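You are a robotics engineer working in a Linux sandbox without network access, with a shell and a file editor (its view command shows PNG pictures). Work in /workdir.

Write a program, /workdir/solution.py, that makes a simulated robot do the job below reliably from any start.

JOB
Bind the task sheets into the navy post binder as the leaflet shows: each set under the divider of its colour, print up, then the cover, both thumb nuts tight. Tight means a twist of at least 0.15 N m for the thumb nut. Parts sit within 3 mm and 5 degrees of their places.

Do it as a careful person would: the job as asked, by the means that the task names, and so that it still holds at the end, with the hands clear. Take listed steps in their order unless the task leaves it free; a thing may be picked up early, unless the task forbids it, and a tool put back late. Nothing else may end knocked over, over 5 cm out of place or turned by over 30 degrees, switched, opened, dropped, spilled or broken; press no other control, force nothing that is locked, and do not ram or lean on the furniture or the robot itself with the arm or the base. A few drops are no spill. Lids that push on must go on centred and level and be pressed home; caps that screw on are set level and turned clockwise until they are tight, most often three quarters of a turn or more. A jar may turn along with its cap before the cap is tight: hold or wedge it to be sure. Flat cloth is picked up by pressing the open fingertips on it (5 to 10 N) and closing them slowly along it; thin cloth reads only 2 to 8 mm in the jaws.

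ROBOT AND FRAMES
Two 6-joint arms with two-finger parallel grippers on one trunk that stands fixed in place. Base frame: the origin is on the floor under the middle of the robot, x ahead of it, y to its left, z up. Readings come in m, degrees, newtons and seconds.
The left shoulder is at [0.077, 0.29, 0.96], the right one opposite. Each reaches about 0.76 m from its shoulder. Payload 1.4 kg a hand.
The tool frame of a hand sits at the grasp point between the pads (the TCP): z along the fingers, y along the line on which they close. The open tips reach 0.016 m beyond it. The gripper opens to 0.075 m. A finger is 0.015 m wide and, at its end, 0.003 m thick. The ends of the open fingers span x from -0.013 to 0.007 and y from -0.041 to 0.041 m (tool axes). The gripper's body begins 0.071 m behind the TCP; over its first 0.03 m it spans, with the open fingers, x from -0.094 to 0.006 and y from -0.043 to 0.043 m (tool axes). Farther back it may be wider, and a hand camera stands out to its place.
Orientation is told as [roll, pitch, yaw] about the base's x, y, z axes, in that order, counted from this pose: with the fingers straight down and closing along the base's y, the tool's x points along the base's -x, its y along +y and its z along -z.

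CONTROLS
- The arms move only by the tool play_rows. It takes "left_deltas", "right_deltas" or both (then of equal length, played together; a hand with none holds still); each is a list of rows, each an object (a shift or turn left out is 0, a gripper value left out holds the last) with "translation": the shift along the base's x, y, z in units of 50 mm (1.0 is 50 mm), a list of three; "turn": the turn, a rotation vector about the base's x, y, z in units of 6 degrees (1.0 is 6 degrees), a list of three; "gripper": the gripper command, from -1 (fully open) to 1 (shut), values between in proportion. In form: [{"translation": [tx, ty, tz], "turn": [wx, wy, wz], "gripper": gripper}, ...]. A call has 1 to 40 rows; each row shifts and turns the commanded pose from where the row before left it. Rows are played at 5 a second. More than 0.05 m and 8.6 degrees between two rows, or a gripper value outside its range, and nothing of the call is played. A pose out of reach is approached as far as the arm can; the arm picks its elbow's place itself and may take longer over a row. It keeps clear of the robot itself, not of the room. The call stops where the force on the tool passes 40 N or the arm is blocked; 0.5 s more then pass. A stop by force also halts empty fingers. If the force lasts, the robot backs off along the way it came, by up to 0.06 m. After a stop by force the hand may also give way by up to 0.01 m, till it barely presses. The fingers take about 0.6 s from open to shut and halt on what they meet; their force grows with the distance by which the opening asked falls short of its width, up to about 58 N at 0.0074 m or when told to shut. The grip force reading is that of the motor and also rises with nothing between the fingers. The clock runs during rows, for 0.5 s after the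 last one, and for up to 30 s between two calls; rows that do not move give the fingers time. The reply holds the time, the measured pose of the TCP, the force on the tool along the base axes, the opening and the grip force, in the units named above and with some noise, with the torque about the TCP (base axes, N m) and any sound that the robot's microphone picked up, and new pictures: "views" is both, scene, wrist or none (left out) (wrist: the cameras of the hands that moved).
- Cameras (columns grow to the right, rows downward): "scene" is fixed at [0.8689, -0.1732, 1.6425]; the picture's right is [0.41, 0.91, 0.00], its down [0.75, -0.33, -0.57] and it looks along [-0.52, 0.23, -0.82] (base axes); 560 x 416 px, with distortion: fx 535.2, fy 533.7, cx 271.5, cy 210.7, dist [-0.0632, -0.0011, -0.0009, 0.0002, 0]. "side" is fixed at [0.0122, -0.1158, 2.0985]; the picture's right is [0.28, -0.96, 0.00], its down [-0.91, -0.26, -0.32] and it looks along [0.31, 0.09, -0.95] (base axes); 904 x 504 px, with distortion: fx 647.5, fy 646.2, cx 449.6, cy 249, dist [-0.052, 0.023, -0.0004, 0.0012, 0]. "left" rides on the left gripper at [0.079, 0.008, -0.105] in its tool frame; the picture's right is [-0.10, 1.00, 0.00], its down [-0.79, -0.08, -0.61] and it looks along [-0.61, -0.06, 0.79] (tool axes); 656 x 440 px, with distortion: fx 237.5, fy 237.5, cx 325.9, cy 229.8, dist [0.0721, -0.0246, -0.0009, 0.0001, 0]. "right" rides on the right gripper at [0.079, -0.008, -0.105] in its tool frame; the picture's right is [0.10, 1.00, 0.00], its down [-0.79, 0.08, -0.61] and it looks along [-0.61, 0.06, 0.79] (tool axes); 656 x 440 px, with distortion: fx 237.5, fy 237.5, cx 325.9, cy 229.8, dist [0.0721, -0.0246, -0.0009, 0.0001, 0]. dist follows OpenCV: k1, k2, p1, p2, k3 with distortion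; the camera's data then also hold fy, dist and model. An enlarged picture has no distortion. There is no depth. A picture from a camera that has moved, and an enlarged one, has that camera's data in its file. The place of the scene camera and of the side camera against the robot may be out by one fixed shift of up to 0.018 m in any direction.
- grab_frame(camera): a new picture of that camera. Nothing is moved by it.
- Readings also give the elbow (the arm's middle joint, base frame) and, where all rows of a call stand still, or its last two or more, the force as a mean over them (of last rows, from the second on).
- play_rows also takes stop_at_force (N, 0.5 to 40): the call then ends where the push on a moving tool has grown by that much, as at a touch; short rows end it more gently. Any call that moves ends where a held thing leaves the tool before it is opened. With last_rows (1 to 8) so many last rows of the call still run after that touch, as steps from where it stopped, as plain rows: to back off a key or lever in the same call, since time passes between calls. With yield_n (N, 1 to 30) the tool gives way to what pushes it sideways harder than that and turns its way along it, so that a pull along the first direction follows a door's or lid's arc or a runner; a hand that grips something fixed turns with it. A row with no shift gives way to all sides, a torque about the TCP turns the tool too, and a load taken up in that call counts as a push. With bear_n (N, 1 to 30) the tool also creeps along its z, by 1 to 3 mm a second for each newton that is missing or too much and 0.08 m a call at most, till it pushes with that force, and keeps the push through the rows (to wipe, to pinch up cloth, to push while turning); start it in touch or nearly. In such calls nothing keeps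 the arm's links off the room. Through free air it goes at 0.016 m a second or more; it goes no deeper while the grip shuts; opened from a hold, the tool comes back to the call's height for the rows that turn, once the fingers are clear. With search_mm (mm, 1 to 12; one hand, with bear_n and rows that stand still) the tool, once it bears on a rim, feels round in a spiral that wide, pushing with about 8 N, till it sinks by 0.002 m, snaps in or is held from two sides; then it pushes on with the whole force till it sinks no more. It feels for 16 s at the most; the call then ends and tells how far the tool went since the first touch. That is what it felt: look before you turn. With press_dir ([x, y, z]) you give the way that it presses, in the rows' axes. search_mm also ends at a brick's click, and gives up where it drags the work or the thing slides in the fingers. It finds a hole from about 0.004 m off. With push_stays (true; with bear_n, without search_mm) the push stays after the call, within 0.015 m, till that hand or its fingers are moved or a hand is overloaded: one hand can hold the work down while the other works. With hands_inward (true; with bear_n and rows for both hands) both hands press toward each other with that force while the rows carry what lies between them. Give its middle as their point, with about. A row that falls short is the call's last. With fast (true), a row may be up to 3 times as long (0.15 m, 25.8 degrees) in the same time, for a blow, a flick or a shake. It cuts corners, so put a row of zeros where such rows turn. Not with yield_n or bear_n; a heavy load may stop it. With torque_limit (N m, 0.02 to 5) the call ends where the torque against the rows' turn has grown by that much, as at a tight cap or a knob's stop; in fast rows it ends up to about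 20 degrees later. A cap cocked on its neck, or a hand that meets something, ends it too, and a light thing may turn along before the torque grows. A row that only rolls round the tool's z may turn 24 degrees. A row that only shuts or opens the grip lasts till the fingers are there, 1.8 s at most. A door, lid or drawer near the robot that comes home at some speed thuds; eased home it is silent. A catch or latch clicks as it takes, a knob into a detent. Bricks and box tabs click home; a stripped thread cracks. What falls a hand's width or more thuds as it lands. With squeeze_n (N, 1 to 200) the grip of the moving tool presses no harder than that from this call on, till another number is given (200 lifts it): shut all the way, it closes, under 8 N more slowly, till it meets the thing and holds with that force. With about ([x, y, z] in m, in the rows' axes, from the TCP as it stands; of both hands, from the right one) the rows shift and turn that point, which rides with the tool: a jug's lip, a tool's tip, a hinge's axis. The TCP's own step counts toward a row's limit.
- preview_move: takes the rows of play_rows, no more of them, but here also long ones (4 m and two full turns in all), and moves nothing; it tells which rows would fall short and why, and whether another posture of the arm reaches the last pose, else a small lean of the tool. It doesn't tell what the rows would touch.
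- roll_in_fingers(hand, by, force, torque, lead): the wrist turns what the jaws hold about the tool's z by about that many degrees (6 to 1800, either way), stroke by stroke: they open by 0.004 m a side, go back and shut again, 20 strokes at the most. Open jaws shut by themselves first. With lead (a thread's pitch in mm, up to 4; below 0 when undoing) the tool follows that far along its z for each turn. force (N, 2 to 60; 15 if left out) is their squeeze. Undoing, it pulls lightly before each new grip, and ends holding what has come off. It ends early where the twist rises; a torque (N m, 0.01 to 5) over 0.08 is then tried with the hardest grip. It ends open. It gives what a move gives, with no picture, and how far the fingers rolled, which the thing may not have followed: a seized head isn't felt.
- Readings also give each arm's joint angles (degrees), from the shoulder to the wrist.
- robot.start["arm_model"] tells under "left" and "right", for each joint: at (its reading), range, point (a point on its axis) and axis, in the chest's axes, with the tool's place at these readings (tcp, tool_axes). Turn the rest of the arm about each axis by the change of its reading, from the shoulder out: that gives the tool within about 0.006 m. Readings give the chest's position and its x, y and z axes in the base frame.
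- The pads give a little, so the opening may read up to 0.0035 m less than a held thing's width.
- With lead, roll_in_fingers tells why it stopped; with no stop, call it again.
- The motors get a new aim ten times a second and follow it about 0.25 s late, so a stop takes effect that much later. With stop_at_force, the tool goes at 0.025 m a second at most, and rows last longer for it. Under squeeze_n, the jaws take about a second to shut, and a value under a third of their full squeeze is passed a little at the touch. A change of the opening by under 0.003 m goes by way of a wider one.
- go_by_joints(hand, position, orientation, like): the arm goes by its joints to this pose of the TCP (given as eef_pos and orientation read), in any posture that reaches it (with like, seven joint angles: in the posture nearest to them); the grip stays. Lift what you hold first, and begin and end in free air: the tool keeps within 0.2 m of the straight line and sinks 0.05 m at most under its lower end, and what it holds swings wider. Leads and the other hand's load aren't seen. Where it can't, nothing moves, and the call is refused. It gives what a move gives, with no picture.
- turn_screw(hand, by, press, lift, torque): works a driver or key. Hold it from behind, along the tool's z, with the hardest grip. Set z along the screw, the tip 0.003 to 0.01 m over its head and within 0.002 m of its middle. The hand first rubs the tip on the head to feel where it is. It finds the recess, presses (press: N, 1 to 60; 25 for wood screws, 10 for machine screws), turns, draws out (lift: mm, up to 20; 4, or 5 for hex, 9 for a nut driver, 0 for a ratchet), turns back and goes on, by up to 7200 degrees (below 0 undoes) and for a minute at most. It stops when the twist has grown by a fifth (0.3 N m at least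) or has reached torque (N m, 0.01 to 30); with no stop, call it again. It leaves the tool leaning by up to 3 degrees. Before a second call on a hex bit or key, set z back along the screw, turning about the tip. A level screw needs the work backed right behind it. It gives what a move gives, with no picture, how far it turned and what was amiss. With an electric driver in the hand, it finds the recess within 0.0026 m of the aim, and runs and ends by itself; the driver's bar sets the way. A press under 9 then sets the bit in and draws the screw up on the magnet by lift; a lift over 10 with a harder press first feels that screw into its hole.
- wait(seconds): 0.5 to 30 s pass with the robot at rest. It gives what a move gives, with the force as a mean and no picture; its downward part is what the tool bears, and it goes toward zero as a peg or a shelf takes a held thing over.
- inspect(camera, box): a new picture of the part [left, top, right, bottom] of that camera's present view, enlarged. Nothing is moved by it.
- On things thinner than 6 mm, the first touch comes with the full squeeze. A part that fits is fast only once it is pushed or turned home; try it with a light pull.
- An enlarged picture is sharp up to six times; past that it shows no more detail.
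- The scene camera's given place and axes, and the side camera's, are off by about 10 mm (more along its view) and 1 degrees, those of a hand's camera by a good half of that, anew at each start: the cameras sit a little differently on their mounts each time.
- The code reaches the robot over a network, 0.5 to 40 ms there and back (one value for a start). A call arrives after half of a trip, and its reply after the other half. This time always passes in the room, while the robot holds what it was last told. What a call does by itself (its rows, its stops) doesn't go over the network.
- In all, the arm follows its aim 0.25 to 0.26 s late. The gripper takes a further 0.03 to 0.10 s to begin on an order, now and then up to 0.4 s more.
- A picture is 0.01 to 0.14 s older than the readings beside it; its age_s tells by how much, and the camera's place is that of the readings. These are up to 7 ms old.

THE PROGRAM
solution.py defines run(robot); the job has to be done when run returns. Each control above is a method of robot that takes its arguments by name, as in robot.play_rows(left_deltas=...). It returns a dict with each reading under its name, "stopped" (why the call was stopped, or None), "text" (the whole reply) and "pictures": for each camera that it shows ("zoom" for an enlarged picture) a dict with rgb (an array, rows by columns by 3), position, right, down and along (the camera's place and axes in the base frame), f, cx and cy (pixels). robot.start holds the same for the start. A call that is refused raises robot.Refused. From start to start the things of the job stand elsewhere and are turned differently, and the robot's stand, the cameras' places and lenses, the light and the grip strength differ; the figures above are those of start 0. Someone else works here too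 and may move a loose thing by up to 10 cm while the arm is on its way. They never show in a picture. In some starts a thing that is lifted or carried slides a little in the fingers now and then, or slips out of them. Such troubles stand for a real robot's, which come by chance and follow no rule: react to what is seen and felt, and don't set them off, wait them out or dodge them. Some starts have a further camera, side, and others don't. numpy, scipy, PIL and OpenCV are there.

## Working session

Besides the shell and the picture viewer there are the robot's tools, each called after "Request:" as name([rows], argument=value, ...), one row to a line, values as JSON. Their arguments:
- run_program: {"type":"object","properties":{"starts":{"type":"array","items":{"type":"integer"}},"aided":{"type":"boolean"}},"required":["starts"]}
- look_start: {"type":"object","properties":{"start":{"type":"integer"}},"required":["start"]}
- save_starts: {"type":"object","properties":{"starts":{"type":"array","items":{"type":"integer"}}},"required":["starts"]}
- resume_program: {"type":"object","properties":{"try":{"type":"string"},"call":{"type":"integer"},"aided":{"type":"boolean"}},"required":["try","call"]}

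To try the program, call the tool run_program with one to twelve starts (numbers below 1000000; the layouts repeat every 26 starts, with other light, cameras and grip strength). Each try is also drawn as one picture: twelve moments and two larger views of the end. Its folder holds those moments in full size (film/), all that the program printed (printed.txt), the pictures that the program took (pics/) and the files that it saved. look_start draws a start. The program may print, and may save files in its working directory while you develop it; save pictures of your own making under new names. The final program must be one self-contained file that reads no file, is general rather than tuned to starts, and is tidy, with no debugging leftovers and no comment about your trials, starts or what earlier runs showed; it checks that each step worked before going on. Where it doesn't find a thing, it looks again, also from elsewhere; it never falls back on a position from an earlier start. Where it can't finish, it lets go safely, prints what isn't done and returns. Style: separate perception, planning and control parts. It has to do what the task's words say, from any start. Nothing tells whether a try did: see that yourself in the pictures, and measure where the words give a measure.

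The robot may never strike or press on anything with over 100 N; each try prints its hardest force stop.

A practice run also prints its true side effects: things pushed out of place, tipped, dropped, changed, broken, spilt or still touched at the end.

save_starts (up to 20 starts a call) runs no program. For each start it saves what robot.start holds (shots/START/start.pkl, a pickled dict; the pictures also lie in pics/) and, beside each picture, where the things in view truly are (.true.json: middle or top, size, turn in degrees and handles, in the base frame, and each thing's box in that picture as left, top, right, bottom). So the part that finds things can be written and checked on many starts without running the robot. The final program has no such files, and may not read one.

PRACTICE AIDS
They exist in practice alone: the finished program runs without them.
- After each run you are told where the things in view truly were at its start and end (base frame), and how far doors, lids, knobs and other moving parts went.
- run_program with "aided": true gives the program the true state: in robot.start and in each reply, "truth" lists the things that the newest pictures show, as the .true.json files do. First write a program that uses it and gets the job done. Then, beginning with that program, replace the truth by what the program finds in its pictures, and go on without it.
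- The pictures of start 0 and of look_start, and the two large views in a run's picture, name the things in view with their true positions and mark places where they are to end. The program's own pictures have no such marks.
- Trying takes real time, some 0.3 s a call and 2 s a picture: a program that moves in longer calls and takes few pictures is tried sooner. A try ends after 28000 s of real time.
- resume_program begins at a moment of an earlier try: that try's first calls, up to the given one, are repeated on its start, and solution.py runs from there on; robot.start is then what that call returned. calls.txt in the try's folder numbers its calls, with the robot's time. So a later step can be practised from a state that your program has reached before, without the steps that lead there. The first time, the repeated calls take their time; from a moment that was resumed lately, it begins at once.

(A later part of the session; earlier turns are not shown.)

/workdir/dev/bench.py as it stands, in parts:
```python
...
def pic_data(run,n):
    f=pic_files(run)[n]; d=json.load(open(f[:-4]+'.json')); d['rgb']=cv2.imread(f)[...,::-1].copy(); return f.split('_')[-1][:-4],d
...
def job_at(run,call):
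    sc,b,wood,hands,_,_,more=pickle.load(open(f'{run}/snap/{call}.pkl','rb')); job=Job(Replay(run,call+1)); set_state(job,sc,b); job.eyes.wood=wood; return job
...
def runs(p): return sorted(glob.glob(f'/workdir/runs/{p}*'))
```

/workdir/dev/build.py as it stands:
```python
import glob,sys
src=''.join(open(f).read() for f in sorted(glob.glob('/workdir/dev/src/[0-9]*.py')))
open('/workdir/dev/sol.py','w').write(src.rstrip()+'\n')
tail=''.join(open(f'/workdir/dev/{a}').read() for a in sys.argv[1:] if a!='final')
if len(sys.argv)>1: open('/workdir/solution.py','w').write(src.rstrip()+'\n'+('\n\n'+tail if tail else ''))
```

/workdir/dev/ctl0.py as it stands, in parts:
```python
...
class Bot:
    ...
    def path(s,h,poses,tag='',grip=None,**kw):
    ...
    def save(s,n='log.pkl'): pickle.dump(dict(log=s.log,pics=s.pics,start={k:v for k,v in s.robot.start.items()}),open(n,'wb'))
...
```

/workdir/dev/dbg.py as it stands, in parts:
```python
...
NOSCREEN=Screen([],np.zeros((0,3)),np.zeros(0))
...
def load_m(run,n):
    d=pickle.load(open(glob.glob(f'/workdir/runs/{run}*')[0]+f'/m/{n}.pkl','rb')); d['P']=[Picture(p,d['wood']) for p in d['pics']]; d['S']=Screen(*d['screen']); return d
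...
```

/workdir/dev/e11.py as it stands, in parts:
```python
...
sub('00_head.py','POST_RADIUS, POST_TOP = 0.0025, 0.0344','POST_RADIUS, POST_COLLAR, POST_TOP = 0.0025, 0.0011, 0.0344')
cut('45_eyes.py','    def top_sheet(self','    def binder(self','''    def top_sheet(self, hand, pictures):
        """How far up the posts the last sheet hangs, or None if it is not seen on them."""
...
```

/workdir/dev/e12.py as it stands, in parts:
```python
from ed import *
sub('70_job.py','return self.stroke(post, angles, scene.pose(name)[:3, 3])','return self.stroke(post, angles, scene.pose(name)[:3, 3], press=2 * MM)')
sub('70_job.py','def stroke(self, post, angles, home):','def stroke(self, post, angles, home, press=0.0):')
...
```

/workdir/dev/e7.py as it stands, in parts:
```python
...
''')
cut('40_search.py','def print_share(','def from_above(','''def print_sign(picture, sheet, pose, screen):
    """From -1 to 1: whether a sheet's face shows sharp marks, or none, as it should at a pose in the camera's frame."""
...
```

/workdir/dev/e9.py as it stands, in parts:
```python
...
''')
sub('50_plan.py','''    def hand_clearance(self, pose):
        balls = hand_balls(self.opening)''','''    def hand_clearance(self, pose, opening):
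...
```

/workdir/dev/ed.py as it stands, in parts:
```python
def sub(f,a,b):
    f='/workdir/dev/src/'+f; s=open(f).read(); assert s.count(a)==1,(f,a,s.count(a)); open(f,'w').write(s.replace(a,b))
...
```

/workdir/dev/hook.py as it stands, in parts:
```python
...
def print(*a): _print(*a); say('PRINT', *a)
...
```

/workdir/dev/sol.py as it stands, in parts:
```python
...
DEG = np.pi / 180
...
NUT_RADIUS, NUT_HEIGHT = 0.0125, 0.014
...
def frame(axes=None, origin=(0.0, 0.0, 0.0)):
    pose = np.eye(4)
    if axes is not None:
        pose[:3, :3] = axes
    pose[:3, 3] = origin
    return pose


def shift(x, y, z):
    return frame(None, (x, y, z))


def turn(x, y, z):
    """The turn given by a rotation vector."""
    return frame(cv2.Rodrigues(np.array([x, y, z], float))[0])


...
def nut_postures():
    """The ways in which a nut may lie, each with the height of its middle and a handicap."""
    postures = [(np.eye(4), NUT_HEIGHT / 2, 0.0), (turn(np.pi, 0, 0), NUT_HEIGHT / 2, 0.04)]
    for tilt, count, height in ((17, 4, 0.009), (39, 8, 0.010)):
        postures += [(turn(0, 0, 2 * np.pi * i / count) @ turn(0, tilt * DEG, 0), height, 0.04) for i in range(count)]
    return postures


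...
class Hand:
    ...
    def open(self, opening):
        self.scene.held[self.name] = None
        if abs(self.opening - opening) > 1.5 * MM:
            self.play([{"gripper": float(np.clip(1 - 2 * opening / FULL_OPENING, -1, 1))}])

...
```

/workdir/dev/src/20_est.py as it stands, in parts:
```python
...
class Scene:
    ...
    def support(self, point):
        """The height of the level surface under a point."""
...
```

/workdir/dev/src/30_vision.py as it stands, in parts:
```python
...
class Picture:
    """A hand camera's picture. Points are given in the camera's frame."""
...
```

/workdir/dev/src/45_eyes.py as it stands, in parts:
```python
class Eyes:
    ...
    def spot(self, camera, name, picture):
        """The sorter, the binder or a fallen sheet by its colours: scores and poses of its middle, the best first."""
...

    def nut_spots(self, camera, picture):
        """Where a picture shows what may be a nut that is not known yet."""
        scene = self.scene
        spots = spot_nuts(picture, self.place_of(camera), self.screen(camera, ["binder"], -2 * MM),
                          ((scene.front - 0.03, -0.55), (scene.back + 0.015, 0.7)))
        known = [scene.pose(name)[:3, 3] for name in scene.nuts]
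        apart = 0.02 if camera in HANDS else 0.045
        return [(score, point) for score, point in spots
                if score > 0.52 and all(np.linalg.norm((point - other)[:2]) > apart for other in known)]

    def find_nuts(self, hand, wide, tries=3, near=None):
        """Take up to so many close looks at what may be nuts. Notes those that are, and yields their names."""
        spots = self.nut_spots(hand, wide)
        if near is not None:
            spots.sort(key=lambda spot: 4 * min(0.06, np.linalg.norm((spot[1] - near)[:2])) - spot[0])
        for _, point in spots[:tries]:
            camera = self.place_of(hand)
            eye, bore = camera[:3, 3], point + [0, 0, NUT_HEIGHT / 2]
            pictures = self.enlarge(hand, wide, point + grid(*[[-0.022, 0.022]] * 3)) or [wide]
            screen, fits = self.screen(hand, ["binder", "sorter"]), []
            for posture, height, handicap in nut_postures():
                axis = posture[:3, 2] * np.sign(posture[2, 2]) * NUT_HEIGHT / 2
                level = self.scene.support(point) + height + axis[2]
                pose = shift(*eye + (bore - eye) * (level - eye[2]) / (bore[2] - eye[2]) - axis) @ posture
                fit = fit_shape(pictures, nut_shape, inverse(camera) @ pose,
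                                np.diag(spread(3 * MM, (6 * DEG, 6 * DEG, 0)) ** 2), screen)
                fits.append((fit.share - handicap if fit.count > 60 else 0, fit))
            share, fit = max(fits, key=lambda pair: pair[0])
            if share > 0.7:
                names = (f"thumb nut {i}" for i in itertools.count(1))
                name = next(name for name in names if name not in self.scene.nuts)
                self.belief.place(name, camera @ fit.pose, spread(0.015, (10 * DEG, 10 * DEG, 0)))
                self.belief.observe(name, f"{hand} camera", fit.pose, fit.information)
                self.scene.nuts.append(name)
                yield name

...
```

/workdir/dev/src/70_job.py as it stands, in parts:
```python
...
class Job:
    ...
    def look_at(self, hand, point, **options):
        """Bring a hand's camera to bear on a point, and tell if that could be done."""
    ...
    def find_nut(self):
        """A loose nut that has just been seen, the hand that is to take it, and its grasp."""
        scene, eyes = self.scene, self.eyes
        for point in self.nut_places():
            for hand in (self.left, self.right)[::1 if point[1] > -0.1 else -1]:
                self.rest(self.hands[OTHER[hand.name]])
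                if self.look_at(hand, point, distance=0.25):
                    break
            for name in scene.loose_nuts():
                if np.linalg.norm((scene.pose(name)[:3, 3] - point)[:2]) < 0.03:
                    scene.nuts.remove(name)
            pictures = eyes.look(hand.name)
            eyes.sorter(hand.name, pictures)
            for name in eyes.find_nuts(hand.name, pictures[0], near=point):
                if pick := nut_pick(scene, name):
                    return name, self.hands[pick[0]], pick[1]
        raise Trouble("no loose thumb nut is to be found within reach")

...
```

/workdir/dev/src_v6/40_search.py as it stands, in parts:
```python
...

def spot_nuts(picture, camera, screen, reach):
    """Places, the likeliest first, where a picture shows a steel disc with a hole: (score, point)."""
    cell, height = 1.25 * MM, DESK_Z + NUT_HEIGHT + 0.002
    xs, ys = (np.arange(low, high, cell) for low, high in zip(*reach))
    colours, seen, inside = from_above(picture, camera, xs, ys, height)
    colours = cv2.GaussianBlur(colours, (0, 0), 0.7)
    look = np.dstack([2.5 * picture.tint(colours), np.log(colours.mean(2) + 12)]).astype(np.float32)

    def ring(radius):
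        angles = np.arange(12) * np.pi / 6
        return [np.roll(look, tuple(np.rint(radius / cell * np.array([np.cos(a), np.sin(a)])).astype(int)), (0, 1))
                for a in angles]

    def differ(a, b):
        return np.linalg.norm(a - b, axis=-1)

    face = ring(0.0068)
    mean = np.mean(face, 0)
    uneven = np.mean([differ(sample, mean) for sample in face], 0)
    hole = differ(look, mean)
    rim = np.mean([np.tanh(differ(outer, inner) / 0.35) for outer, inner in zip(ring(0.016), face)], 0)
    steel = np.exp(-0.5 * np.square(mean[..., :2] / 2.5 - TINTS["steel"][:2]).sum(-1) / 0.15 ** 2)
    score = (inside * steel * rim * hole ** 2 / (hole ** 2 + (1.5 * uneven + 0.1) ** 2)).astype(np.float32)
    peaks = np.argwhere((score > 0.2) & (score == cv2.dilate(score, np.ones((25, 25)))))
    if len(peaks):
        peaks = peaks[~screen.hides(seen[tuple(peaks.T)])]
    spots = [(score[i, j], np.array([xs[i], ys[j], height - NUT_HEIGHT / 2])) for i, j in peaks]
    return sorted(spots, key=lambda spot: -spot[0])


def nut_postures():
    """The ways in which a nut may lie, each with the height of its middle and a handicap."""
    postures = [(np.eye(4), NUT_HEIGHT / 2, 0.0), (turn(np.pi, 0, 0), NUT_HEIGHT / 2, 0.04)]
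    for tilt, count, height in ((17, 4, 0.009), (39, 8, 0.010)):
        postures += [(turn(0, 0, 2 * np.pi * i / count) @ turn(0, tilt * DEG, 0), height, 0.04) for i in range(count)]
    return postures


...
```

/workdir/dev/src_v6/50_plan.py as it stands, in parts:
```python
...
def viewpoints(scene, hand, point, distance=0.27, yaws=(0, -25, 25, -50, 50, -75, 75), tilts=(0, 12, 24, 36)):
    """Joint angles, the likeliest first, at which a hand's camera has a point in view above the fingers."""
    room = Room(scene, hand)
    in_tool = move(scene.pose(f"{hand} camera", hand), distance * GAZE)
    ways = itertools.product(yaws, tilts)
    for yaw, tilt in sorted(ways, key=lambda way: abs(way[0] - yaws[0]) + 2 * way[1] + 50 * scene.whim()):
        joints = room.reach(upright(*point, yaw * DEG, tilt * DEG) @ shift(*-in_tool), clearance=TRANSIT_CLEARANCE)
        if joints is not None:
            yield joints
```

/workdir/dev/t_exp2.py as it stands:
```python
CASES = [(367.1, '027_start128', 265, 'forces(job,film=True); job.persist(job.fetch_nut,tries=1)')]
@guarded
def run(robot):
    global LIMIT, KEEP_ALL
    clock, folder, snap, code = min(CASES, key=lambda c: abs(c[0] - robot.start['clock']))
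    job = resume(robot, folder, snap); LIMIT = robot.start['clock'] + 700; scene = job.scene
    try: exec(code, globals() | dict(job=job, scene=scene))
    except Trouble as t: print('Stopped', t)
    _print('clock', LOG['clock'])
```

View /workdir/out/a.png

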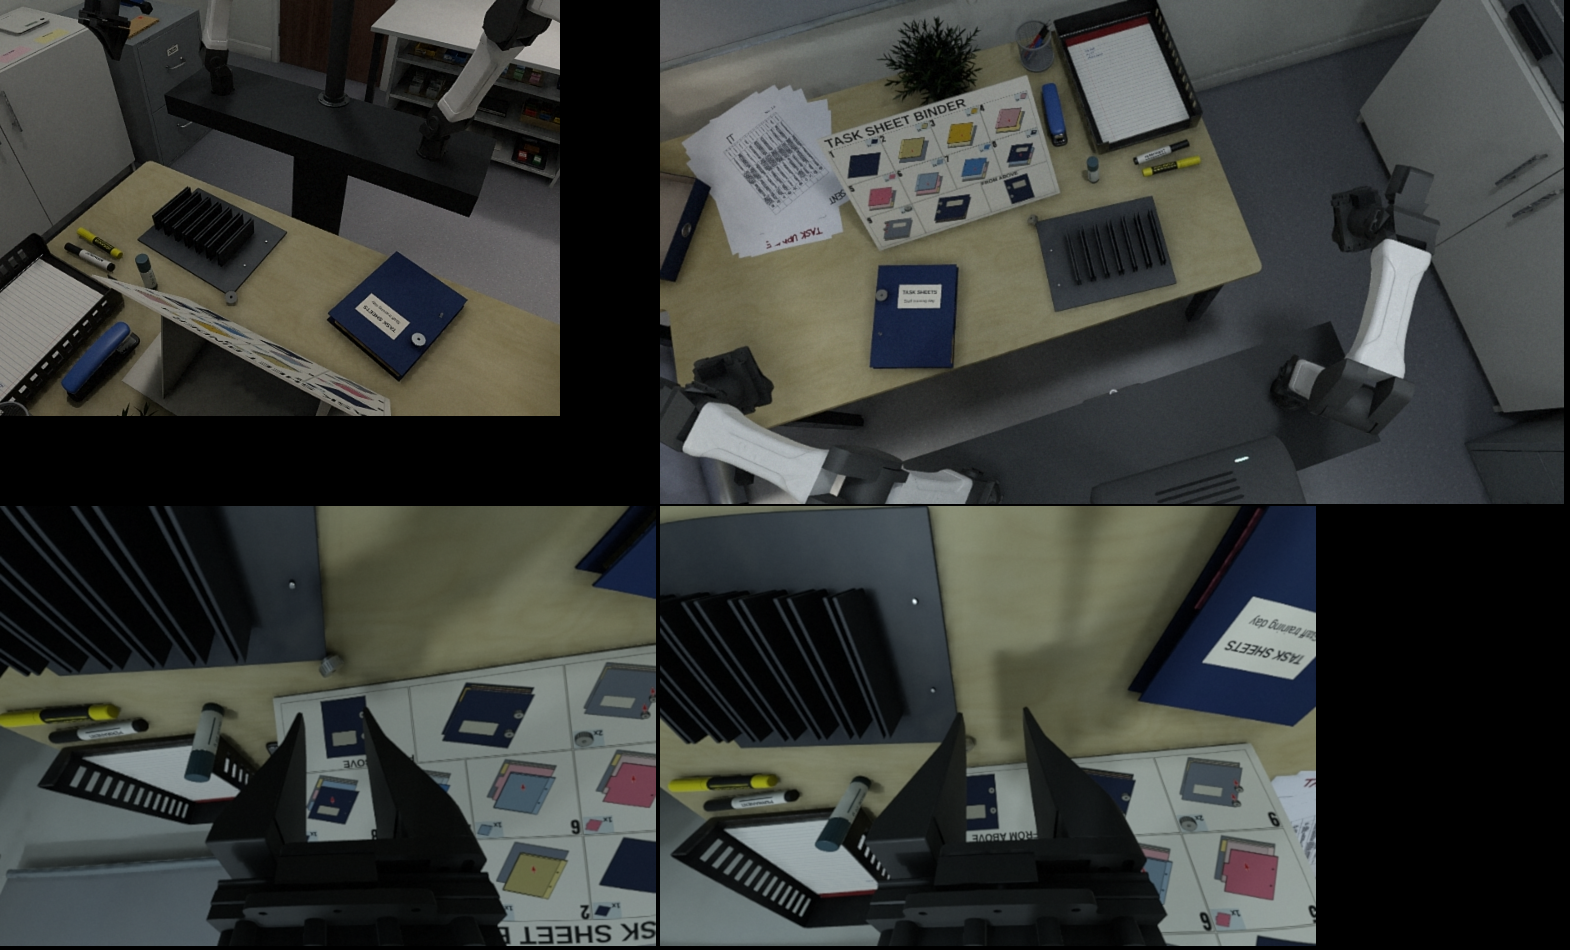

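```bash
cd /workdir/dev; cat bench.py | head -80; cat dbg.py | head -70; grep -n "def nut_shape" -A32 src/30_vision.py; grep -n "def whim" -B2 -A6 src/*.py; grep -n "def solids" -A28 src/20_est.py; grep -n "def support" -A12 src/20_est.py
```

```text
from dbg import *
import os, re
import functools
@functools.cache
def pic_files(run):
    calls=[int(l.split()[0]) for l in open(f'{run}/calls.txt') if 'grab_frame' in l or 'inspect' in l]
    files=sorted((f for f in glob.glob(f'{run}/pics/*.png') if not os.path.basename(f).startswith('000_')),key=lambda f:int(os.path.basename(f).split('_')[0]))
    return dict(zip(calls,files))
def pic_data(run,n):
    f=pic_files(run)[n]; d=json.load(open(f[:-4]+'.json')); d['rgb']=cv2.imread(f)[...,::-1].copy(); return f.split('_')[-1][:-4],d
class Replay:
    """Hands out the recorded pictures, from call n on."""
    def __init__(s,run,n=1,start=None): s.run=run; s.n=n; s.start=start or pickle.load(open(f'{run}/snap/start.pkl','rb'))
    def _next(s,**a): k,d=pic_data(s.run,s.n); s.n+=1; return {'pictures':{k:d}}
    grab_frame=inspect=_next
    class Refused(Exception): pass
def set_state(job,sc,b):
    job.belief.__dict__.update({k:v for k,v in b.items() if k!='arms'}); job.scene.__dict__.update({k:v for k,v in sc.items() if k!='belief'}); job.scene.filed=[s for s in SHEETS if s.name in sc['filed']]; job.scene.fallen=[s for s in SHEETS if s.name in sc.get('fallen',())]
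def job_at(run,call):
    sc,b,wood,hands,_,_,more=pickle.load(open(f'{run}/snap/{call}.pkl','rb')); job=Job(Replay(run,call+1)); set_state(job,sc,b); job.eyes.wood=wood; return job
def snaps(run,name): return [int(l.split()[0]) for l in open(f'{run}/log.txt') if l.strip().endswith('snap '+name)]
def runs(p): return sorted(glob.glob(f'/workdir/runs/{p}*'))
import sys; sys.path.insert(0,'/workdir/dev')
import numpy as np, cv2, pickle, json, glob
import sol
from sol import *
from sheet import montage
np.set_printoptions(linewidth=200,suppress=True,precision=2)
def fmt(T): s=to_step(T); return np.r_[s[:3]*1e3,s[3:]/DEG].round(2)
def overlay(pic,shape,pose,screen,scale=1,gain=1.4,im=None):
    if im is None:
        im=(255*(pic.rgb[...,::-1]/255.)**(1/gain)).astype(np.uint8); im=cv2.resize(im,None,fx=scale,fy=scale,interpolation=cv2.INTER_CUBIC)
    p=Probe(pic,shape,pose,screen,6)
    if p.count:
        f,s=p.nearest(np.zeros(p.count),1.2)
        for u,ff,ss in zip(p.pixels,f,s):
            c=(0,255,0) if abs(ff)<1.2 and ss>0.06 else (0,0,255)
            cv2.circle(im,tuple(((u+0.5)*scale*16-8).astype(int)),10,c,-1,cv2.LINE_AA,4)
    return im
def true_binder(t):
    a=t['yaw']*DEG; c=(PLATE[0]+PLATE[1])/2
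    return on_desk(t['centre'][0],t['centre'][1],a)@shift(-c[0],0,0)
def true_sorter(t): return on_desk(t['centre'][0],t['centre'][1],(t['yaw']+90)*DEG)
def truth_of(s):
    th={}
    for f in glob.glob(f'/workdir/shots/{s}/pics/*.true.json'):
        for t in json.load(open(f))['things']: th[(t['name'],tuple(t['centre']))]=t
    return list(th.values())
def named(L,n): return [t for t in L if t['name']==n]
def screen_of(B,hand,boxes=()):
    back=inverse(B.pose(hand+' camera')); C=[];R=[]
    for h in HANDS:
        c,r=B.balls(h,camera=h!=hand); C.append(move(back,c)); R.append(r+0.003)
    return Screen([(back@p,b) for p,b in boxes],np.vstack(C),np.concatenate(R))

from scipy.spatial import cKDTree
NOSCREEN=Screen([],np.zeros((0,3)),np.zeros(0))
def refine(entries,x0,sig,iters=6,windows=(3,2,1.5,1.2,1,1),verbose=True):
    """entries: dict(pic, shape=fn(x)->shape, pose=fn(x)->pose in camera, screen). Gauss-Newton on x."""
    x=np.array(x0,float); x0=x.copy(); sig=np.array(sig,float)
    for it in range(iters):
        H=np.diag(1/sig**2); g=-(x-x0)/sig**2; tot=0;n=0;hit=0
        for e in entries:
            pose=e['pose'](x); sh=e['shape'](x); eye=inverse(pose)[:3,3]
            p=Probe(e['pic'],sh,pose,e.get('screen',NOSCREEN),10)
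            if p.count<4: continue
            P0=sh(eye)[0].arrays()[0]; idx=cKDTree(P0).query(p.points)[1]
            w=windows[min(it,len(windows)-1)]; f,s=p.nearest(np.zeros(p.count),w)
            J=np.zeros((p.count,len(x)))
            for k in e.get('vars',range(len(x))):
                y=x.copy(); y[k]+=1e-6; P=e['shape'](y)(eye)[0].arrays()[0]
                if len(P)!=len(P0): continue
                J[:,k]=((e['pic'].project(move(e['pose'](y),P[idx]))-p.pixels)*p.normals).sum(1)/1e-6
            t=p.weights*np.minimum(1,s/0.3)/(1+(f/(0.6*w))**2)**2/0.5**2
            H+=J.T@(J*t[:,None]); g+=J.T@(t*f); n+=p.count; hit+=((abs(f)<1)&(s>0.06)).sum(); tot+=np.minimum(f**2,1).sum()
        x+=np.linalg.solve(H,g)
        if verbose: print(it,n,round(hit/n,3),round(np.sqrt(tot/n),3))
    return x,np.sqrt(np.diag(np.linalg.inv(H)))
def mount_of(p,r,h):
    axes=Rotation.from_matrix(np.c_[p['right'],p['down'],p['along']]).as_matrix()
    return inverse(read_pose(r,h))@frame(axes,p['position'])
def start_of(s): return pickle.load(open(f'/workdir/shots/{s}/start.pkl','rb'))
def true_scene(s):
    sc=Scene(start_of(s)); tr=truth_of(s); B=sc.belief
    B.place('binder',true_binder(named(tr,'navy post binder')[0]),lying(.001,.01)); B.place('sorter',true_sorter(named(tr,'desk sorter')[0]),lying(.001,.01))
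    for sh in SHEETS: B.place(sh.name,sh.in_sorter,spread(.001,.01),'sorter')
    for i,n in enumerate(named(tr,'thumb nut')): B.place(f'nut {i}',shift(*n['centre']),spread(.001,.01)); sc.nuts.append(f'nut {i}')
    lf=named(tr,'binder leaflet'); sc.back=lf[0]['centre'][0]-0.0965 if lf else sc.pose('sorter')[0,3]+0.16; sc.front=sc.back-0.315; sc.clutter=sc.pose("sorter")[1,3]+0.04
    return sc
def load_m(run,n):
    d=pickle.load(open(glob.glob(f'/workdir/runs/{run}*')[0]+f'/m/{n}.pkl','rb')); d['P']=[Picture(p,d['wood']) for p in d['pics']]; d['S']=Screen(*d['screen']); return d
def crop(pic,pose,centre,rad,pts=None,size=380,gain=1.5):
350:def nut_shape(eye):
351-    top, waist = NUT_HEIGHT / 2, NUT_HEIGHT / 2 - NUT_WHEEL
352-    near, far = (top, waist) if eye[2] > 0 else (waist, top)
353-    edges = Edges().add_circle(np.array([0, 0, near]), NUT_FACE, "steel", weight=2, count=48)
354-    edges.add_circle(np.array([0, 0, np.sign(eye[2]) * top]), NUT_BORE, hole=True, weight=2, count=24)
355-    if eye[2] <= 0:
356-        edges.add_circle(np.array([0, 0, -top]), NUT_HUB, count=24)
357-    return edges.add_cylinder(np.zeros(3), NUT_FACE, far, near, eye, weight=0.6), []
358-
359-
360-def sorter_shape(sheets):
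361-    def shape(eye):
362-        edges = Edges().add_box(SORTER_BASE, eye, "grey", creases=0)
363-        boxes = [(sheet.in_sorter, box) for sheet in sheets for box in sheet.boxes]
364-        for sheet in sheets:
365-            for box in sheet.boxes:
366-                edges.add_box(box, eye, sheet.colour, sheet.in_sorter)
367-        return edges, boxes + [(np.eye(4), SORTER_WALLS), (np.eye(4), SORTER_BASE)]
368-    return shape
369-
370-
src/20_est.py-158-        self.rng = np.random.default_rng(0)
src/20_est.py-159-
src/20_est.py:160:    def whim(self):
src/20_est.py-161-        """Noise for the merit of a choice, so that a step that has failed is tried in another way."""
src/20_est.py-162-        return 0.25 * min(self.setbacks, 2) * self.rng.normal()
src/20_est.py-163-
src/20_est.py-164-    def pose(self, name, within=None):
src/20_est.py-165-        return self.belief.pose(name, within)
src/20_est.py-166-
193:    def solids(self, without=()):
194-        """Poses and boxes of the furniture and of the things that no hand carries."""
195-        room = [("desk", np.eye(4), [[0.1, -1, 0], [1.5, 1.5, DESK_Z]]), ("room", np.eye(4), TRUNK),
196-                ("room", shift(self.back, 0, DESK_Z) @ turn(0, LEAFLET_LEAN, 0), [[0, -1, 0], [0.1, 1.5, 0.2]]),
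197-                ("room", np.eye(4), [[self.back + 0.05, -1, 0], [1.5, 1.5, LEAFLET_TOP]]),
198-                ("room", np.eye(4), [[self.back, -1, 0], [1.5, self.clutter, CLUTTER_TOP]])]
199-        if not self.knows("sorter"):
200-            room.append(("room", np.eye(4), [[0.25, -0.4, 0], [1.5, 0.3, 0.93]]))
201-        names = ["sorter", "binder"] + [sheet.name for sheet in self.filed + self.fallen] + self.nuts
202-        names = [name for name in names if self.knows(name) and name not in (*without, *self.held.values())]
203-        return ([(pose, np.array(box, float)) for name, pose, box in room if name not in without]
204-                + [(self.pose(name), box) for name in names for box in self.boxes(name)])
205-
206-    def load(self, hand):
207-        """Balls that cover what a hand carries, in its tool's frame."""
208-        name = self.held[hand]
209-        if name is None:
210-            return None
211-        if name in self.nuts:
212-            return np.array([np.r_[self.pose(name, hand)[:3, 3], NUT_RADIUS]])
213-        return sheet_balls(self.boxes(name)[0], self.pose(name, hand))
214-
215-    def balls(self, hand, camera=True, load=True):
216-        belief = self.belief
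217-        return arm_balls(belief.arms[hand], belief.true_joints(hand), belief.opening[hand],
218-                         self.load(hand) if load else None, camera)
219-
220-
173:    def support(self, point):
174-        """The height of the level surface under a point."""
175-        for name in ("binder", "sorter"):
176-            if self.knows(name):
177-                low, high = self.boxes(name)[0]
178-                local = move(inverse(self.pose(name)), point)
179-                if ((low < local) & (local < high))[:2].all():
180-                    return DESK_Z + high[2]
181-        return DESK_Z
182-
183-    def boxes(self, name):
184-        """The boxes that make up a thing, in its own frame."""
185-        if name == "sorter":
```

```bash
cd /workdir/dev; cat ed.py; cat exp.py; cat hook.py | head -120
```

```text
def sub(f,a,b):
    f='/workdir/dev/src/'+f; s=open(f).read(); assert s.count(a)==1,(f,a,s.count(a)); open(f,'w').write(s.replace(a,b))
def cut(f,a,b,new):
    """replace from the start of a up to (not including) b"""
    f='/workdir/dev/src/'+f; s=open(f).read(); assert s.count(a)==1,(f,a,s.count(a)); i=s.index(a); j=s.index(b,i+len(a)) if b else len(s); open(f,'w').write(s[:i]+new+s[j:])
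# usage: exp.py run:snap:code ...
import sys,glob,subprocess
C=[]
for a in sys.argv[1:]:
    r,n,code=a.split(':',2); f=glob.glob(f'/workdir/runs/{r}*')[0]
    t=[float(l.split()[1]) for l in open(f+'/log.txt') if l.split()[0]==n and 'snap' in l][0]; C.append((t,f.split('/')[-1],int(n),code))
open('/workdir/dev/t_exp2.py','w').write(open('/workdir/dev/t_exp.py').read().replace('CASELIST',repr(C)))
subprocess.run('python3 build.py hook.py t_lib.py t_exp2.py',shell=True,cwd='/workdir/dev'); print([c[:3] for c in C])
# ---- development only ----
import sys, os, pickle, time
np.set_printoptions(linewidth=200, suppress=True, precision=2)
def fmt(T): s = to_step(T); return np.r_[s[:3] * 1e3, s[3:] / DEG].round(1)
LOG = dict(n=0, truth={}, calls=0, clock=0.0, depth=0)
_print = print
def say(*a):
    with open('log.txt', 'a') as f: _print(f"{LOG['calls']:4d} {LOG['clock']:6.1f} " + ' ' * LOG['depth'], *a, file=f)
def print(*a): _print(*a); say('PRINT', *a)
def overlay(pic, shape, pose, screen):
    im = (255 * (pic.rgb[..., ::-1] / 255.) ** (1 / 1.3)).astype(np.uint8).copy()
    p = Probe(pic, shape, pose, screen, 6)
    if p.count:
        f, s = p.nearest(np.zeros(p.count), 1.2)
        for u, ff, ss in zip(p.pixels, f, s):
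            cv2.circle(im, tuple((u * 16).astype(int)), 9, (0, 255, 0) if abs(ff) < 1.2 and ss > 0.06 else (0, 0, 255), -1, cv2.LINE_AA, 4)
    return im
_fit, _measure = fit_shape, Eyes.measure
def fit_shape(pictures, shape, guess, cov, screen, *a, **k):
    f = _fit(pictures, shape, guess, cov, screen, *a, **k); LOG['last'] = (pictures, shape, guess, cov, screen, f); LOG.setdefault('first', (guess, cov)); return f
def pack(pictures): return [dict(rgb=p.rgb.astype(np.uint8), f=p.focal[0], fy=p.focal[1], cx=p.centre[0], cy=p.centre[1], dist=p.distortion) for p in pictures]
def state_of(scene):
    return (scene.__dict__ | {'belief': None, 'filed': [s.name for s in scene.filed], 'fallen': [s.name for s in scene.fallen]}, scene.belief.__dict__ | {'arms': None})
def measure(self, hand, name, *a, **k):
    LOG.pop('first', None); before = self.scene.pose(name, hand + ' camera'); state = pickle.dumps(state_of(self.scene))
    seen = _measure(self, hand, name, *a, **k); pictures, shape, guess, cov, screen, f = LOG['last']; n = LOG['n'] = LOG['n'] + 1
    say(f'm{n} {hand} {name}: {bool(seen)} {f.share:.2f} {f.strength:.2f} {f.count} d', fmt(inverse(before) @ f.pose))
    os.makedirs('m', exist_ok=True)
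    cv2.imwrite(f'm/{n}.jpg', np.hstack([np.pad(overlay(p, shape, f.pose, screen), ((0, 80), (0, 0), (0, 0)))[:440] for p in pictures]), [1, 85])
    if not seen or KEEP_ALL:
        pickle.dump(dict(hand=hand, name=name, pics=pack(pictures), wood=pictures[0].wood, guess=LOG['first'][0], cov=LOG['first'][1], screen=(screen.boxes, screen.centres, screen.radii), pose=f.pose, seen=seen, share=f.share, state=state), open(f'm/{n}.pkl', 'wb'))
    return seen
Eyes.measure = measure
KEEP_ALL = False
LIMIT = 1500
class Spy:
    def __init__(s, robot): s.robot = robot; s.start = robot.start; s.Refused = robot.Refused; s.note(robot.start)
    def note(s, r):
        LOG['clock'] = r.get('clock', LOG['clock']); LOG['reply'] = r if 'left_eef_pos' in r else LOG.get('reply')
        for t in r.get('truth') or []: LOG['truth'].setdefault(t['name'], []).append(t)
    def __getattr__(s, k):
        def call(**a):
            r = getattr(s.robot, k)(**a); LOG['calls'] += 1; s.note(r)
            if LOG['clock'] > LIMIT: raise RuntimeError('limit')
            if r.get('stopped'): say('STOP', k, r['stopped'][:200])
            if r.get('sound'): say('SOUND', r['sound'])
            return r
        return call
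def short(x): return (x.hand, fmt(x.grasp).tolist(), round(x.opening, 3)) if isinstance(x, Pick) else tuple(map(short, x)) if isinstance(x, tuple) else round(float(x), 3) if isinstance(x, float) else 'pic' if isinstance(x, Picture) else getattr(x, 'name', None) or (np.round(x, 3).tolist() if isinstance(x, np.ndarray) and x.size <= 3 else '.' if isinstance(x, (np.ndarray, list)) else x)
def trace(cls, name, after=None):
    f = getattr(cls, name)
    def g(self, *a, **k):
        say('>', name, *map(short, a)); LOG['depth'] += 1
        try:
            r = f(self, *a, **k)
            if r is not None or after: say('=', short(r), after(self, *a) if after else '')
            return r
        except Trouble as t: say('!', t); raise
        finally: LOG['depth'] -= 1
    g.__name__ = name; setattr(cls, name, g)
for _n in [n for n in vars(Job) if not n.startswith('_') and n not in 'do persist rest undone hole_miss nut_miss steer see_binder see_held_nut see_sheet see_screwed_nut'.split()]: trace(Job, _n)
for _n in 'find_sorter find_binder hint top_sheet'.split(): trace(Eyes, _n)
_find_nuts = Eyes.find_nuts
def find_nuts(self, *a, **k):
    for n in _find_nuts(self, *a, **k): say('found', n, fmt(self.scene.pose(n))[:3], 'tilt', round(np.arccos(self.scene.pose(n)[2, 2]) / DEG)); yield n
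Eyes.find_nuts = find_nuts
trace(Eyes, 'desk')
def true_now(name): t = LOG['truth'].get(name, [{}])[-1]; return [t.get(k) for k in ('centre', 'yaw', 'tilt')]
trace(Eyes, 'find_fallen', lambda e, h, s, _: f"{fmt(e.scene.pose(s.name) @ s.middle)} true {true_now(s.name)}")
_spot = Eyes.spot
def spot(self, camera, name, picture):
    r = _spot(self, camera, name, picture); say('spot', camera, name, round(r[0][0], 2), fmt(r[0][1]))
    if name in SHEET_NAMED:
        os.makedirs('m', exist_ok=True); pickle.dump(dict(camera=camera, name=name, pic=pack([picture])[0], wood=picture.wood, state=pickle.dumps(state_of(self.scene)), true=true_now(name), got=r[0]), open(f"m/spot{LOG['calls']}.pkl", 'wb'))
    return r
Eyes.spot = spot
trace(Hand, 'shut', lambda h, *a: f'{h.name} {h.opening * 1e3:.1f} F {h.force:.0f}')
_hole_miss, _nut_miss = Job.hole_miss, Job.nut_miss
def hole_miss(self, sheet): m = _hole_miss(self, sheet); say('holes', (m * 1e3).round(1).tolist(), 'F', LOG['reply']['right_ft_force']); return m
def nut_miss(self, name, post): m = _nut_miss(self, name, post); say('nut', (m * 1e3).round(1), 'F', LOG['reply']['left_ft_force'], 'T', LOG['reply']['left_wrist_torque']); return m
Job.hole_miss, Job.nut_miss = hole_miss, nut_miss
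def snapshot(job, name):
    os.makedirs('snap', exist_ok=True)
    if not os.path.exists('snap/start.pkl'): pickle.dump(dict(job.eyes.robot.start), open('snap/start.pkl', 'wb'))
    pickle.dump((*state_of(job.scene), job.eyes.wood, {h: x.command for h, x in job.hands.items()}, LOG['calls'], LOG['n'], {k: v for k, v in job.__dict__.items() if k not in 'scene belief eyes hands left right'.split()}), open(f"snap/{LOG['calls']}.pkl", 'wb')); say('snap', name)
def restore(robot, folder, call):
    sc, b, wood, hands, LOG['calls'], LOG['n'], more = pickle.load(open(f'{folder}/snap/{call}.pkl', 'rb')); now = robot.start; robot.start = pickle.load(open(f'{folder}/snap/start.pkl', 'rb')); job = Job(robot)
    job.belief.__dict__.update({k: v for k, v in b.items() if k != 'arms'}); job.scene.__dict__.update({k: v for k, v in sc.items() if k != 'belief'}); job.scene.filed = [s for s in SHEETS if s.name in sc['filed']]; job.scene.fallen = [s for s in SHEETS if s.name in sc.get('fallen', ())]; job.eyes.wood = wood; job.__dict__.update(more)
    for h, c in hands.items(): job.hands[h].command = c
    if 'left_eef_pos' in now: job.belief.take_readings(now)
    return job
def snapping(cls, name):
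    f = getattr(cls, name)
    def g(self, *a, **k): snapshot(self, name); return f(self, *a, **k)
    g.__name__ = name; setattr(cls, name, g)
for _n in 'bind_sheet fasten tighten seat_nut finish find_sheet prop_sheet lift_sheet hand_over'.split(): snapping(Job, _n)
_run = run
def run(robot):
    try: _run(Spy(robot))
    except Exception:
        import traceback; say(traceback.format_exc()); _print(traceback.format_exc().splitlines()[-1])
    _print('calls', LOG['calls'], 'clock', LOG['clock'])
```

```bash
cd /workdir/dev; cp -r src src_v7; cat > /tmp/e1.py <<'EOF'
import sys; sys.path.insert(0,'/workdir/dev')
from ed import *
sub('40_search.py','''def spot_nuts(picture, camera, screen, reach):
    """Places, the likeliest first, where a picture shows a steel disc with a hole: (score, point)."""''','''def spot_nuts(picture, camera, screen, reach, near=None):
    """Scores and places, the likeliest first, of steel discs with a hole, and of any steel spot near a given point."""''')
sub('40_search.py','''    score = (inside * steel * rim * hole ** 2 / (hole ** 2 + (1.5 * uneven + 0.1) ** 2)).astype(np.float32)
''','''    bored = hole ** 2 / (hole ** 2 + (1.5 * uneven + 0.1) ** 2)
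    if near is not None:
        bored = np.maximum(bored, 0.9 * np.exp(-(np.hypot(xs[:, None] - near[0], ys - near[1]) / 0.05) ** 4))
    score = (inside * steel * rim * bored).astype(np.float32)
''')
sub('40_search.py','''    """The ways in which a nut may lie, each with the height of its middle and a handicap."""
    postures = [(np.eye(4), NUT_HEIGHT / 2, 0.0), (turn(np.pi, 0, 0), NUT_HEIGHT / 2, 0.04)]
    for tilt, count, height in ((17, 4, 0.009), (39, 8, 0.010)):
        postures += [(turn(0, 0, 2 * np.pi * i / count) @ turn(0, tilt * DEG, 0), height, 0.04) for i in range(count)]
    return postures
''','''    """The ways in which a nut may lie: its turn, the height of its middle and a handicap."""
    postures = [(np.eye(4), NUT_HEIGHT / 2, 0.0), (turn(np.pi, 0, 0), NUT_HEIGHT / 2, 0.04)]
    for tilt, count, height in ((17, 4, 0.009), (39, 8, 0.010)):
        postures += [(turn(0, 0, 2 * np.pi * i / count) @ turn(0, tilt * DEG, 0), height, 0.04) for i in range(count)]
    return postures
''')
sub('45_eyes.py','def nut_spots(self, camera, picture):','def nut_spots(self, camera, picture, near=None):')
sub('45_eyes.py','(scene.back + 0.015, 0.7)))','(scene.back + 0.015, 0.7)), near)')
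sub('45_eyes.py','spots = self.nut_spots(hand, wide)','spots = self.nut_spots(hand, wide, near)')
EOF
python3 /tmp/e1.py; python3 build.py; cat > t19.py <<'EOF'
from bench import *
import time
run=runs('032_start142')[0]
job=job_at(run,369); e=job.eyes
for n,hand in ((374,'left'),(393,'left'),(411,'left')):
    k,d=pic_data(run,n); 
    m=load_m('032_start142',104) if os.path.exists(run+'/m/104.pkl') else None
    print(d.keys()); 
    P=Picture(d,e.wood[hand]); cam=frame(Rotation.from_matrix(np.c_[d['right'],d['down'],d['along']]).as_matrix(),d['position'])
    sp=spot_nuts(P,cam,NOSCREEN,((0.29,-0.55),(0.65,0.7)),np.array([0.581,0.081,0.759]))
    print([(round(float(s),2),p.round(3).tolist()) for s,p in sp[:5]])
EOF
python3 t19.py
```

```text
dict_keys(['position', 'right', 'down', 'along', 'f', 'cx', 'cy', 'fy', 'dist', 'model', 'age_s', 'rgb'])
[(0.69, [0.58, 0.064, 0.759]), (0.65, [0.556, -0.2, 0.759]), (0.62, [0.452, -0.099, 0.759]), (0.62, [0.551, -0.245, 0.759]), (0.58, [0.474, -0.101, 0.759])]
dict_keys(['position', 'right', 'down', 'along', 'f', 'cx', 'cy', 'fy', 'dist', 'model', 'age_s', 'rgb'])
[(0.71, [0.582, 0.062, 0.759]), (0.71, [0.555, -0.199, 0.759]), (0.61, [0.499, -0.191, 0.759]), (0.61, [0.55, -0.243, 0.759]), (0.6, [0.456, -0.05, 0.759])]
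dict_keys(['position', 'right', 'down', 'along', 'f', 'cx', 'cy', 'fy', 'dist', 'model', 'age_s', 'rgb'])
[(0.71, [0.581, 0.064, 0.759]), (0.66, [0.556, -0.2, 0.759]), (0.61, [0.551, -0.244, 0.759]), (0.59, [0.452, -0.099, 0.759]), (0.57, [0.454, -0.014, 0.759])]
```

```bash
cd /workdir/dev; cat > /tmp/e2.py <<'EOF'
import sys; sys.path.insert(0,'/workdir/dev')
from ed import *
sub('45_eyes.py','''            eye, bore = camera[:3, 3], point + [0, 0, NUT_HEIGHT / 2]
''','''            eye, spot = camera[:3, 3], point + [0, 0, NUT_HEIGHT / 2]
''')
sub('45_eyes.py','''            for posture, height, handicap in nut_postures():
                axis = posture[:3, 2] * np.sign(posture[2, 2]) * NUT_HEIGHT / 2
                level = self.scene.support(point) + height + axis[2]
                pose = shift(*eye + (bore - eye) * (level - eye[2]) / (bore[2] - eye[2]) - axis) @ posture
''','''            for (posture, height, handicap), up in itertools.product(nut_postures(), (NUT_HEIGHT / 2, 0.001)):
                offset = posture[:3, 2] * np.sign(posture[2, 2]) * up     # the spot is the bore's rim or the middle
                level = self.scene.support(point) + height + offset[2]
                pose = shift(*eye + (spot - eye) * (level - eye[2]) / (spot[2] - eye[2]) - offset) @ posture
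''')
sub('50_plan.py',"abs(way[0] - yaws[0]) + 2 * way[1] + 50","abs(way[0] - yaws[0]) + 2 * abs(way[1]) + 50")
sub('70_job.py',"if self.look_at(hand, point, distance=0.25):\n                    break","if self.look_at(hand, point, distance=0.25, tilts=(0, 12, -12, 24, 36)):\n                    break")
EOF
python3 /tmp/e2.py; cat t_exp.py; python3 exp.py "032_start142:369:job.persist(job.fasten,0,tries=6); job.persist(job.fasten,1); job.finish()"
```

```text
CASES = CASELIST
@guarded
def run(robot):
    global LIMIT, KEEP_ALL
    clock, folder, snap, code = min(CASES, key=lambda c: abs(c[0] - robot.start['clock']))
    job = resume(robot, folder, snap); LIMIT = robot.start['clock'] + 700; scene = job.scene
    try: exec(code, globals() | dict(job=job, scene=scene))
    except Trouble as t: print('Stopped', t)
    _print('clock', LOG['clock'])
[(574.1, '032_start142', 369)]
```

Request:
resume_program(try="032_start142", call=369)

```text
start 142: the program ran to its end; ended at 776 s after 121 calls; force stops 0; side effects: binder nut1 is still touched; picture: runs/033_start142/film.png
truly, at the start (base frame, m): navy post binder middle [0.46, 0.259, 0.767], turned -165.0 degrees; yellow task sheet set middle [0.463, -0.084, 0.83], turned -102.0 degrees; yellow divider middle [0.456, -0.175, 0.837], turned 86.0 degrees; pink task sheet set middle [0.458, -0.146, 0.83], turned -102.0 degrees; pink divider middle [0.47, 0.01, 0.837], turned 86.0 degrees; blue task sheet set middle [0.467, -0.022, 0.83], turned -102.0 degrees; blue divider middle [0.46, -0.114, 0.837], turned 86.0 degrees; navy binder cover middle [0.465, -0.053, 0.841], turned -101.0 degrees; thumb nut middle [0.392, 0.074, 0.763], turned -17.0 degrees; thumb nut middle [0.581,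 0.069, 0.76], turned -114.0 degrees; desk sorter middle [0.464, -0.061, 0.776], turned -94.0 degrees; highlighter cap middle [0.61, -0.311, 0.759], turned 178.0 degrees; binder leaflet middle [0.72, 0.204, 0.883], turned -89.0 degrees; glue stick cap middle [0.64, -0.09, 0.831], turned -90.0 degrees; highlighter middle [0.612, -0.263, 0.759], turned 177.0 degrees
truly, at the end (base frame, m): navy post binder middle [0.451, 0.368, 0.767], turned -107.0 degrees; yellow task sheet set middle [0.452, 0.372, 0.756], turned -107.0 degrees; yellow divider middle [0.45, 0.366, 0.759], turned -107.0 degrees; pink task sheet set middle [0.452, 0.372, 0.763], turned -107.0 degrees; navy binder cover middle [0.451, 0.367, 0.775], turned -107.0 degrees; thumb nut middle [0.509, 0.42, 0.783], turned 51.0 degrees; thumb nut middle [0.43, 0.454, 0.81], turned -58.0 degrees; binder leaflet middle [0.72, 0.204, 0.883], turned -89.0 degrees; number 7 TASK UPDATE-labelled sheet middle [0.842, 0.584, 0.752], its own corners [[0.697, 0.693, 0.751], [0.691, 0.483, 0.751], [0.988, 0.475, 0.751], [0.993, 0.685, 0.752]], 100% lying open; highlighter cap middle [0.61, -0.311, 0.759], turned 178.0 degrees; number 2 ADMIN-labelled sheet middle [0.842, 0.602, 0.75], its own corners [[0.703, 0.72, 0.75], [0.685, 0.511, 0.75], [0.981, 0.485, 0.75], [0.999, 0.694, 0.75]], 100% lying open
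truly, parts that move: stapler arm turns from 0 (shut) to 9 (open) degrees: -0 at the start, -0 to -0 on the way, -0 at the end
Trying again: no loose thumb nut is to be found within reach.
Trying again: no loose thumb nut is to be found within reach.
Trying again: no loose thumb nut is to be found within reach.
Trying again: there is no place to set a nut down.
Trying again: there is no place to set a nut down.
Stopped there is no place to set a nut down
clock 775.5
```

```bash
cd /workdir/runs/033_start142; cut -c1-180 log.txt | grep -v "sorter: \|generator\|nut_places" | head -150; ls pics | grep zoom.png | head -30 | tr '\n' ' '
```

```text
 369  574.1  snap fasten
 369  574.1  > fasten 0
 369  574.1   > fetch_nut
 369  574.1    > find_nut
 372  580.0     > look_at left [0.581, 0.081, 0.759]
 373  585.2      = True 
 375  585.2     > look_at left [0.478, 0.12, 0.75]
 376  589.2      = True 
 378  593.5     > look_at right [0.478, -0.25, 0.75]
 379  596.6      = True 
 382  601.7     > look_at left [0.478, 0.3, 0.75]
 383  604.6      = True 
 385  604.6     > look_at left [0.478, -0.05, 0.75]
 386  609.8      = True 
 388  609.8     found thumb nut 2 [572.8  73.6 770. ] tilt 38
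 388  609.8     = ('thumb nut 2', 'left', '.') 
 388  609.8    > pick_nut left thumb nut 2 .
 392  615.6     m109 left thumb nut 2: False 0.33 0.23 194 d [ 2.9  9.  -4.8  0.1  0.8  1. ]
 393  617.2     = False 
 393  617.2    > find_nut
 393  617.2     > look_at left [0.573, 0.074, 0.77]
 394  618.5      = True 
 399  625.1     > look_at left [0.582, 0.08, 0.759]
 400  630.3      = True 
 402  630.3     > look_at left [0.478, 0.118, 0.75]
 403  634.1      = True 
 405  638.5     > look_at right [0.478, -0.252, 0.75]
 406  641.8      = True 
 409  646.9     > look_at left [0.478, 0.298, 0.75]
 410  649.9      = True 
 412  649.9     > look_at left [0.478, -0.052, 0.75]
 413  654.8      = True 
 415  654.8     > look_at left [0.478, 0.548, 0.75]
 416  660.7      = True 
 417  660.7     ! no loose thumb nut is to be found within reach
 417  660.7    ! no loose thumb nut is to be found within reach
 417  660.7   ! no loose thumb nut is to be found within reach
 417  660.7  PRINT Trying again: no loose thumb nut is to be found within reach.
 417  660.7  > back_off
 417  660.7  snap fasten
 417  660.7  > fasten 0
 417  660.7   > fetch_nut
 417  660.7    > find_nut
 420  662.7     > look_at left [0.581, 0.081, 0.759]
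 421  667.9      = True 
 423  667.9     > look_at left [0.478, 0.117, 0.75]
 424  671.8      = True 
 426  676.1     > look_at right [0.478, -0.253, 0.75]
 427  679.2      = True 
 430  684.3     > look_at left [0.478, 0.297, 0.75]
 431  687.4      = True 
 433  687.4     > look_at left [0.478, -0.053, 0.75]
 434  692.8      = True 
 436  692.8     > look_at left [0.478, 0.547, 0.75]
 437  699.2      = True 
 438  699.2     ! no loose thumb nut is to be found within reach
 438  699.2    ! no loose thumb nut is to be found within reach
 438  699.2   ! no loose thumb nut is to be found within reach
 438  699.2  PRINT Trying again: no loose thumb nut is to be found within reach.
 438  699.2  > back_off
 438  699.2  snap fasten
 438  699.2  > fasten 0
 438  699.2   > fetch_nut
 438  699.2    > find_nut
 441  701.3     > look_at left [0.581, 0.081, 0.759]
 442  706.6      = True 
 444  706.6     > look_at left [0.478, 0.116, 0.75]
 445  710.4      = True 
 447  714.6     > look_at right [0.478, -0.254, 0.75]
 448  718.2      = True 
 450  722.0     > look_at left [0.478, 0.296, 0.75]
 451  726.2      = True 
 453  726.2     found thumb nut 2 [384.9 311.6 756.7] tilt 60
 453  726.2     > look_at left [0.478, -0.054, 0.75]
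 454  731.8      = True 
 456  731.8     > look_at left [0.478, 0.546, 0.75]
 457  738.5      = True 
 458  738.5     ! no loose thumb nut is to be found within reach
 458  738.5    ! no loose thumb nut is to be found within reach
 458  738.5   ! no loose thumb nut is to be found within reach
 458  738.5  PRINT Trying again: no loose thumb nut is to be found within reach.
 458  738.5  > back_off
 458  738.5  snap fasten
 458  738.5  > fasten 0
 458  738.5   > fetch_nut
 458  738.5    > find_nut
 458  738.5     > look_at left [0.385, 0.311, 0.757]
 459  742.0      = True 
 463  745.4     > look_at left [0.582, 0.081, 0.759]
 464  750.3      = True 
 466  750.3     found thumb nut 2 [585.8  81.5 760.6] tilt 43
 466  750.3     = ('thumb nut 2', 'left', '.') 
 466  750.3    > pick_nut left thumb nut 2 .
 469  755.7     m131 left thumb nut 2: True 0.79 0.64 196 d [-6.2  0.5 -3.1  0.7  2.6 -0.8]
 472  757.1     m132 left thumb nut 2: True 0.73 0.59 196 d [-0.  -0.6 -0.9 -0.1 -0.8  0.2]
 477  761.3     > shut 0.019 0.026
 478  762.7      = True left 21.8 F 11
 479  764.3     = True 
 481  764.3    m133 left thumb nut 2: True 0.78 0.73 204 d [-0.9  0.3 -1.4  0.7 -0.5  0. ]
 481  764.3    > set_down_nut left
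 481  764.3     ! there is no place to set a nut down
 481  764.3    ! there is no place to set a nut down
 481  764.3   ! there is no place to set a nut down
 481  764.3  PRINT Trying again: there is no place to set a nut down.
 481  764.3  > back_off
 481  764.3  snap fasten
 481  764.3  > fasten 0
 481  764.3   snap seat_nut
 481  764.3   > seat_nut thumb nut 2 0
 485  770.8    m134 left thumb nut 2: True 0.84 0.82 192 d [ 0.9  0.5  0.  -0.1  0.1 -0. ]
 485  770.8    > set_down_nut left
 485  770.8     ! there is no place to set a nut down
 485  770.8    ! there is no place to set a nut down
 485  770.8   ! there is no place to set a nut down
 485  770.8  PRINT Trying again: there is no place to set a nut down.
 485  770.8  > back_off
 486  773.6  snap fasten
 486  773.6  > fasten 0
 486  773.6   snap seat_nut
 486  773.6   > seat_nut thumb nut 2 0
 490  775.5    m135 left thumb nut 2: True 0.80 0.77 208 d [-0.5  1.2  0.  -0.1 -0.1 -0. ]
 490  775.5    > set_down_nut left
 490  775.5     ! there is no place to set a nut down
 490  775.5    ! there is no place to set a nut down
 490  775.5   ! there is no place to set a nut down
 490  775.5  PRINT Stopped there is no place to set a nut down
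420_zoom.png 426_zoom.png 430_zoom.png 433_zoom.png 438_zoom.png 442_zoom.png 448_zoom.png 454_zoom.png 458_zoom.png 461_zoom.png 470_zoom.png 476_zoom.png 480_zoom.png 483_zoom.png 492_zoom.png 501_zoom.png 504_zoom.png 515_zoom.png 518_zoom.png 521_zoom.png 530_zoom.png 534_zoom.png 539_zoom.png 
```

```bash
cd /workdir/runs/033_start142/pics; python3 -c "
from PIL import Image
fs=['420','426','438','442','448','461','515','521','530']
W=Image.new('RGB',(1500,1008))
for i,f in enumerate(fs):
    im=Image.open(f+'_zoom.png').convert('RGB').resize((500,336)); im=im.point(lambda v:int(255*(v/255)**0.75)); W.paste(im,(500*(i%3),336*(i//3)))
W.save('/workdir/out/a.png')"; ls | grep png | awk -F_ '$1>=515' | tr '\n' ' '
```

```text
515_zoom.png 517_left.png 518_zoom.png 520_left.png 521_zoom.png 529_left.png 530_zoom.png 533_left.png 534_zoom.png 538_left.png 539_zoom.png 
```

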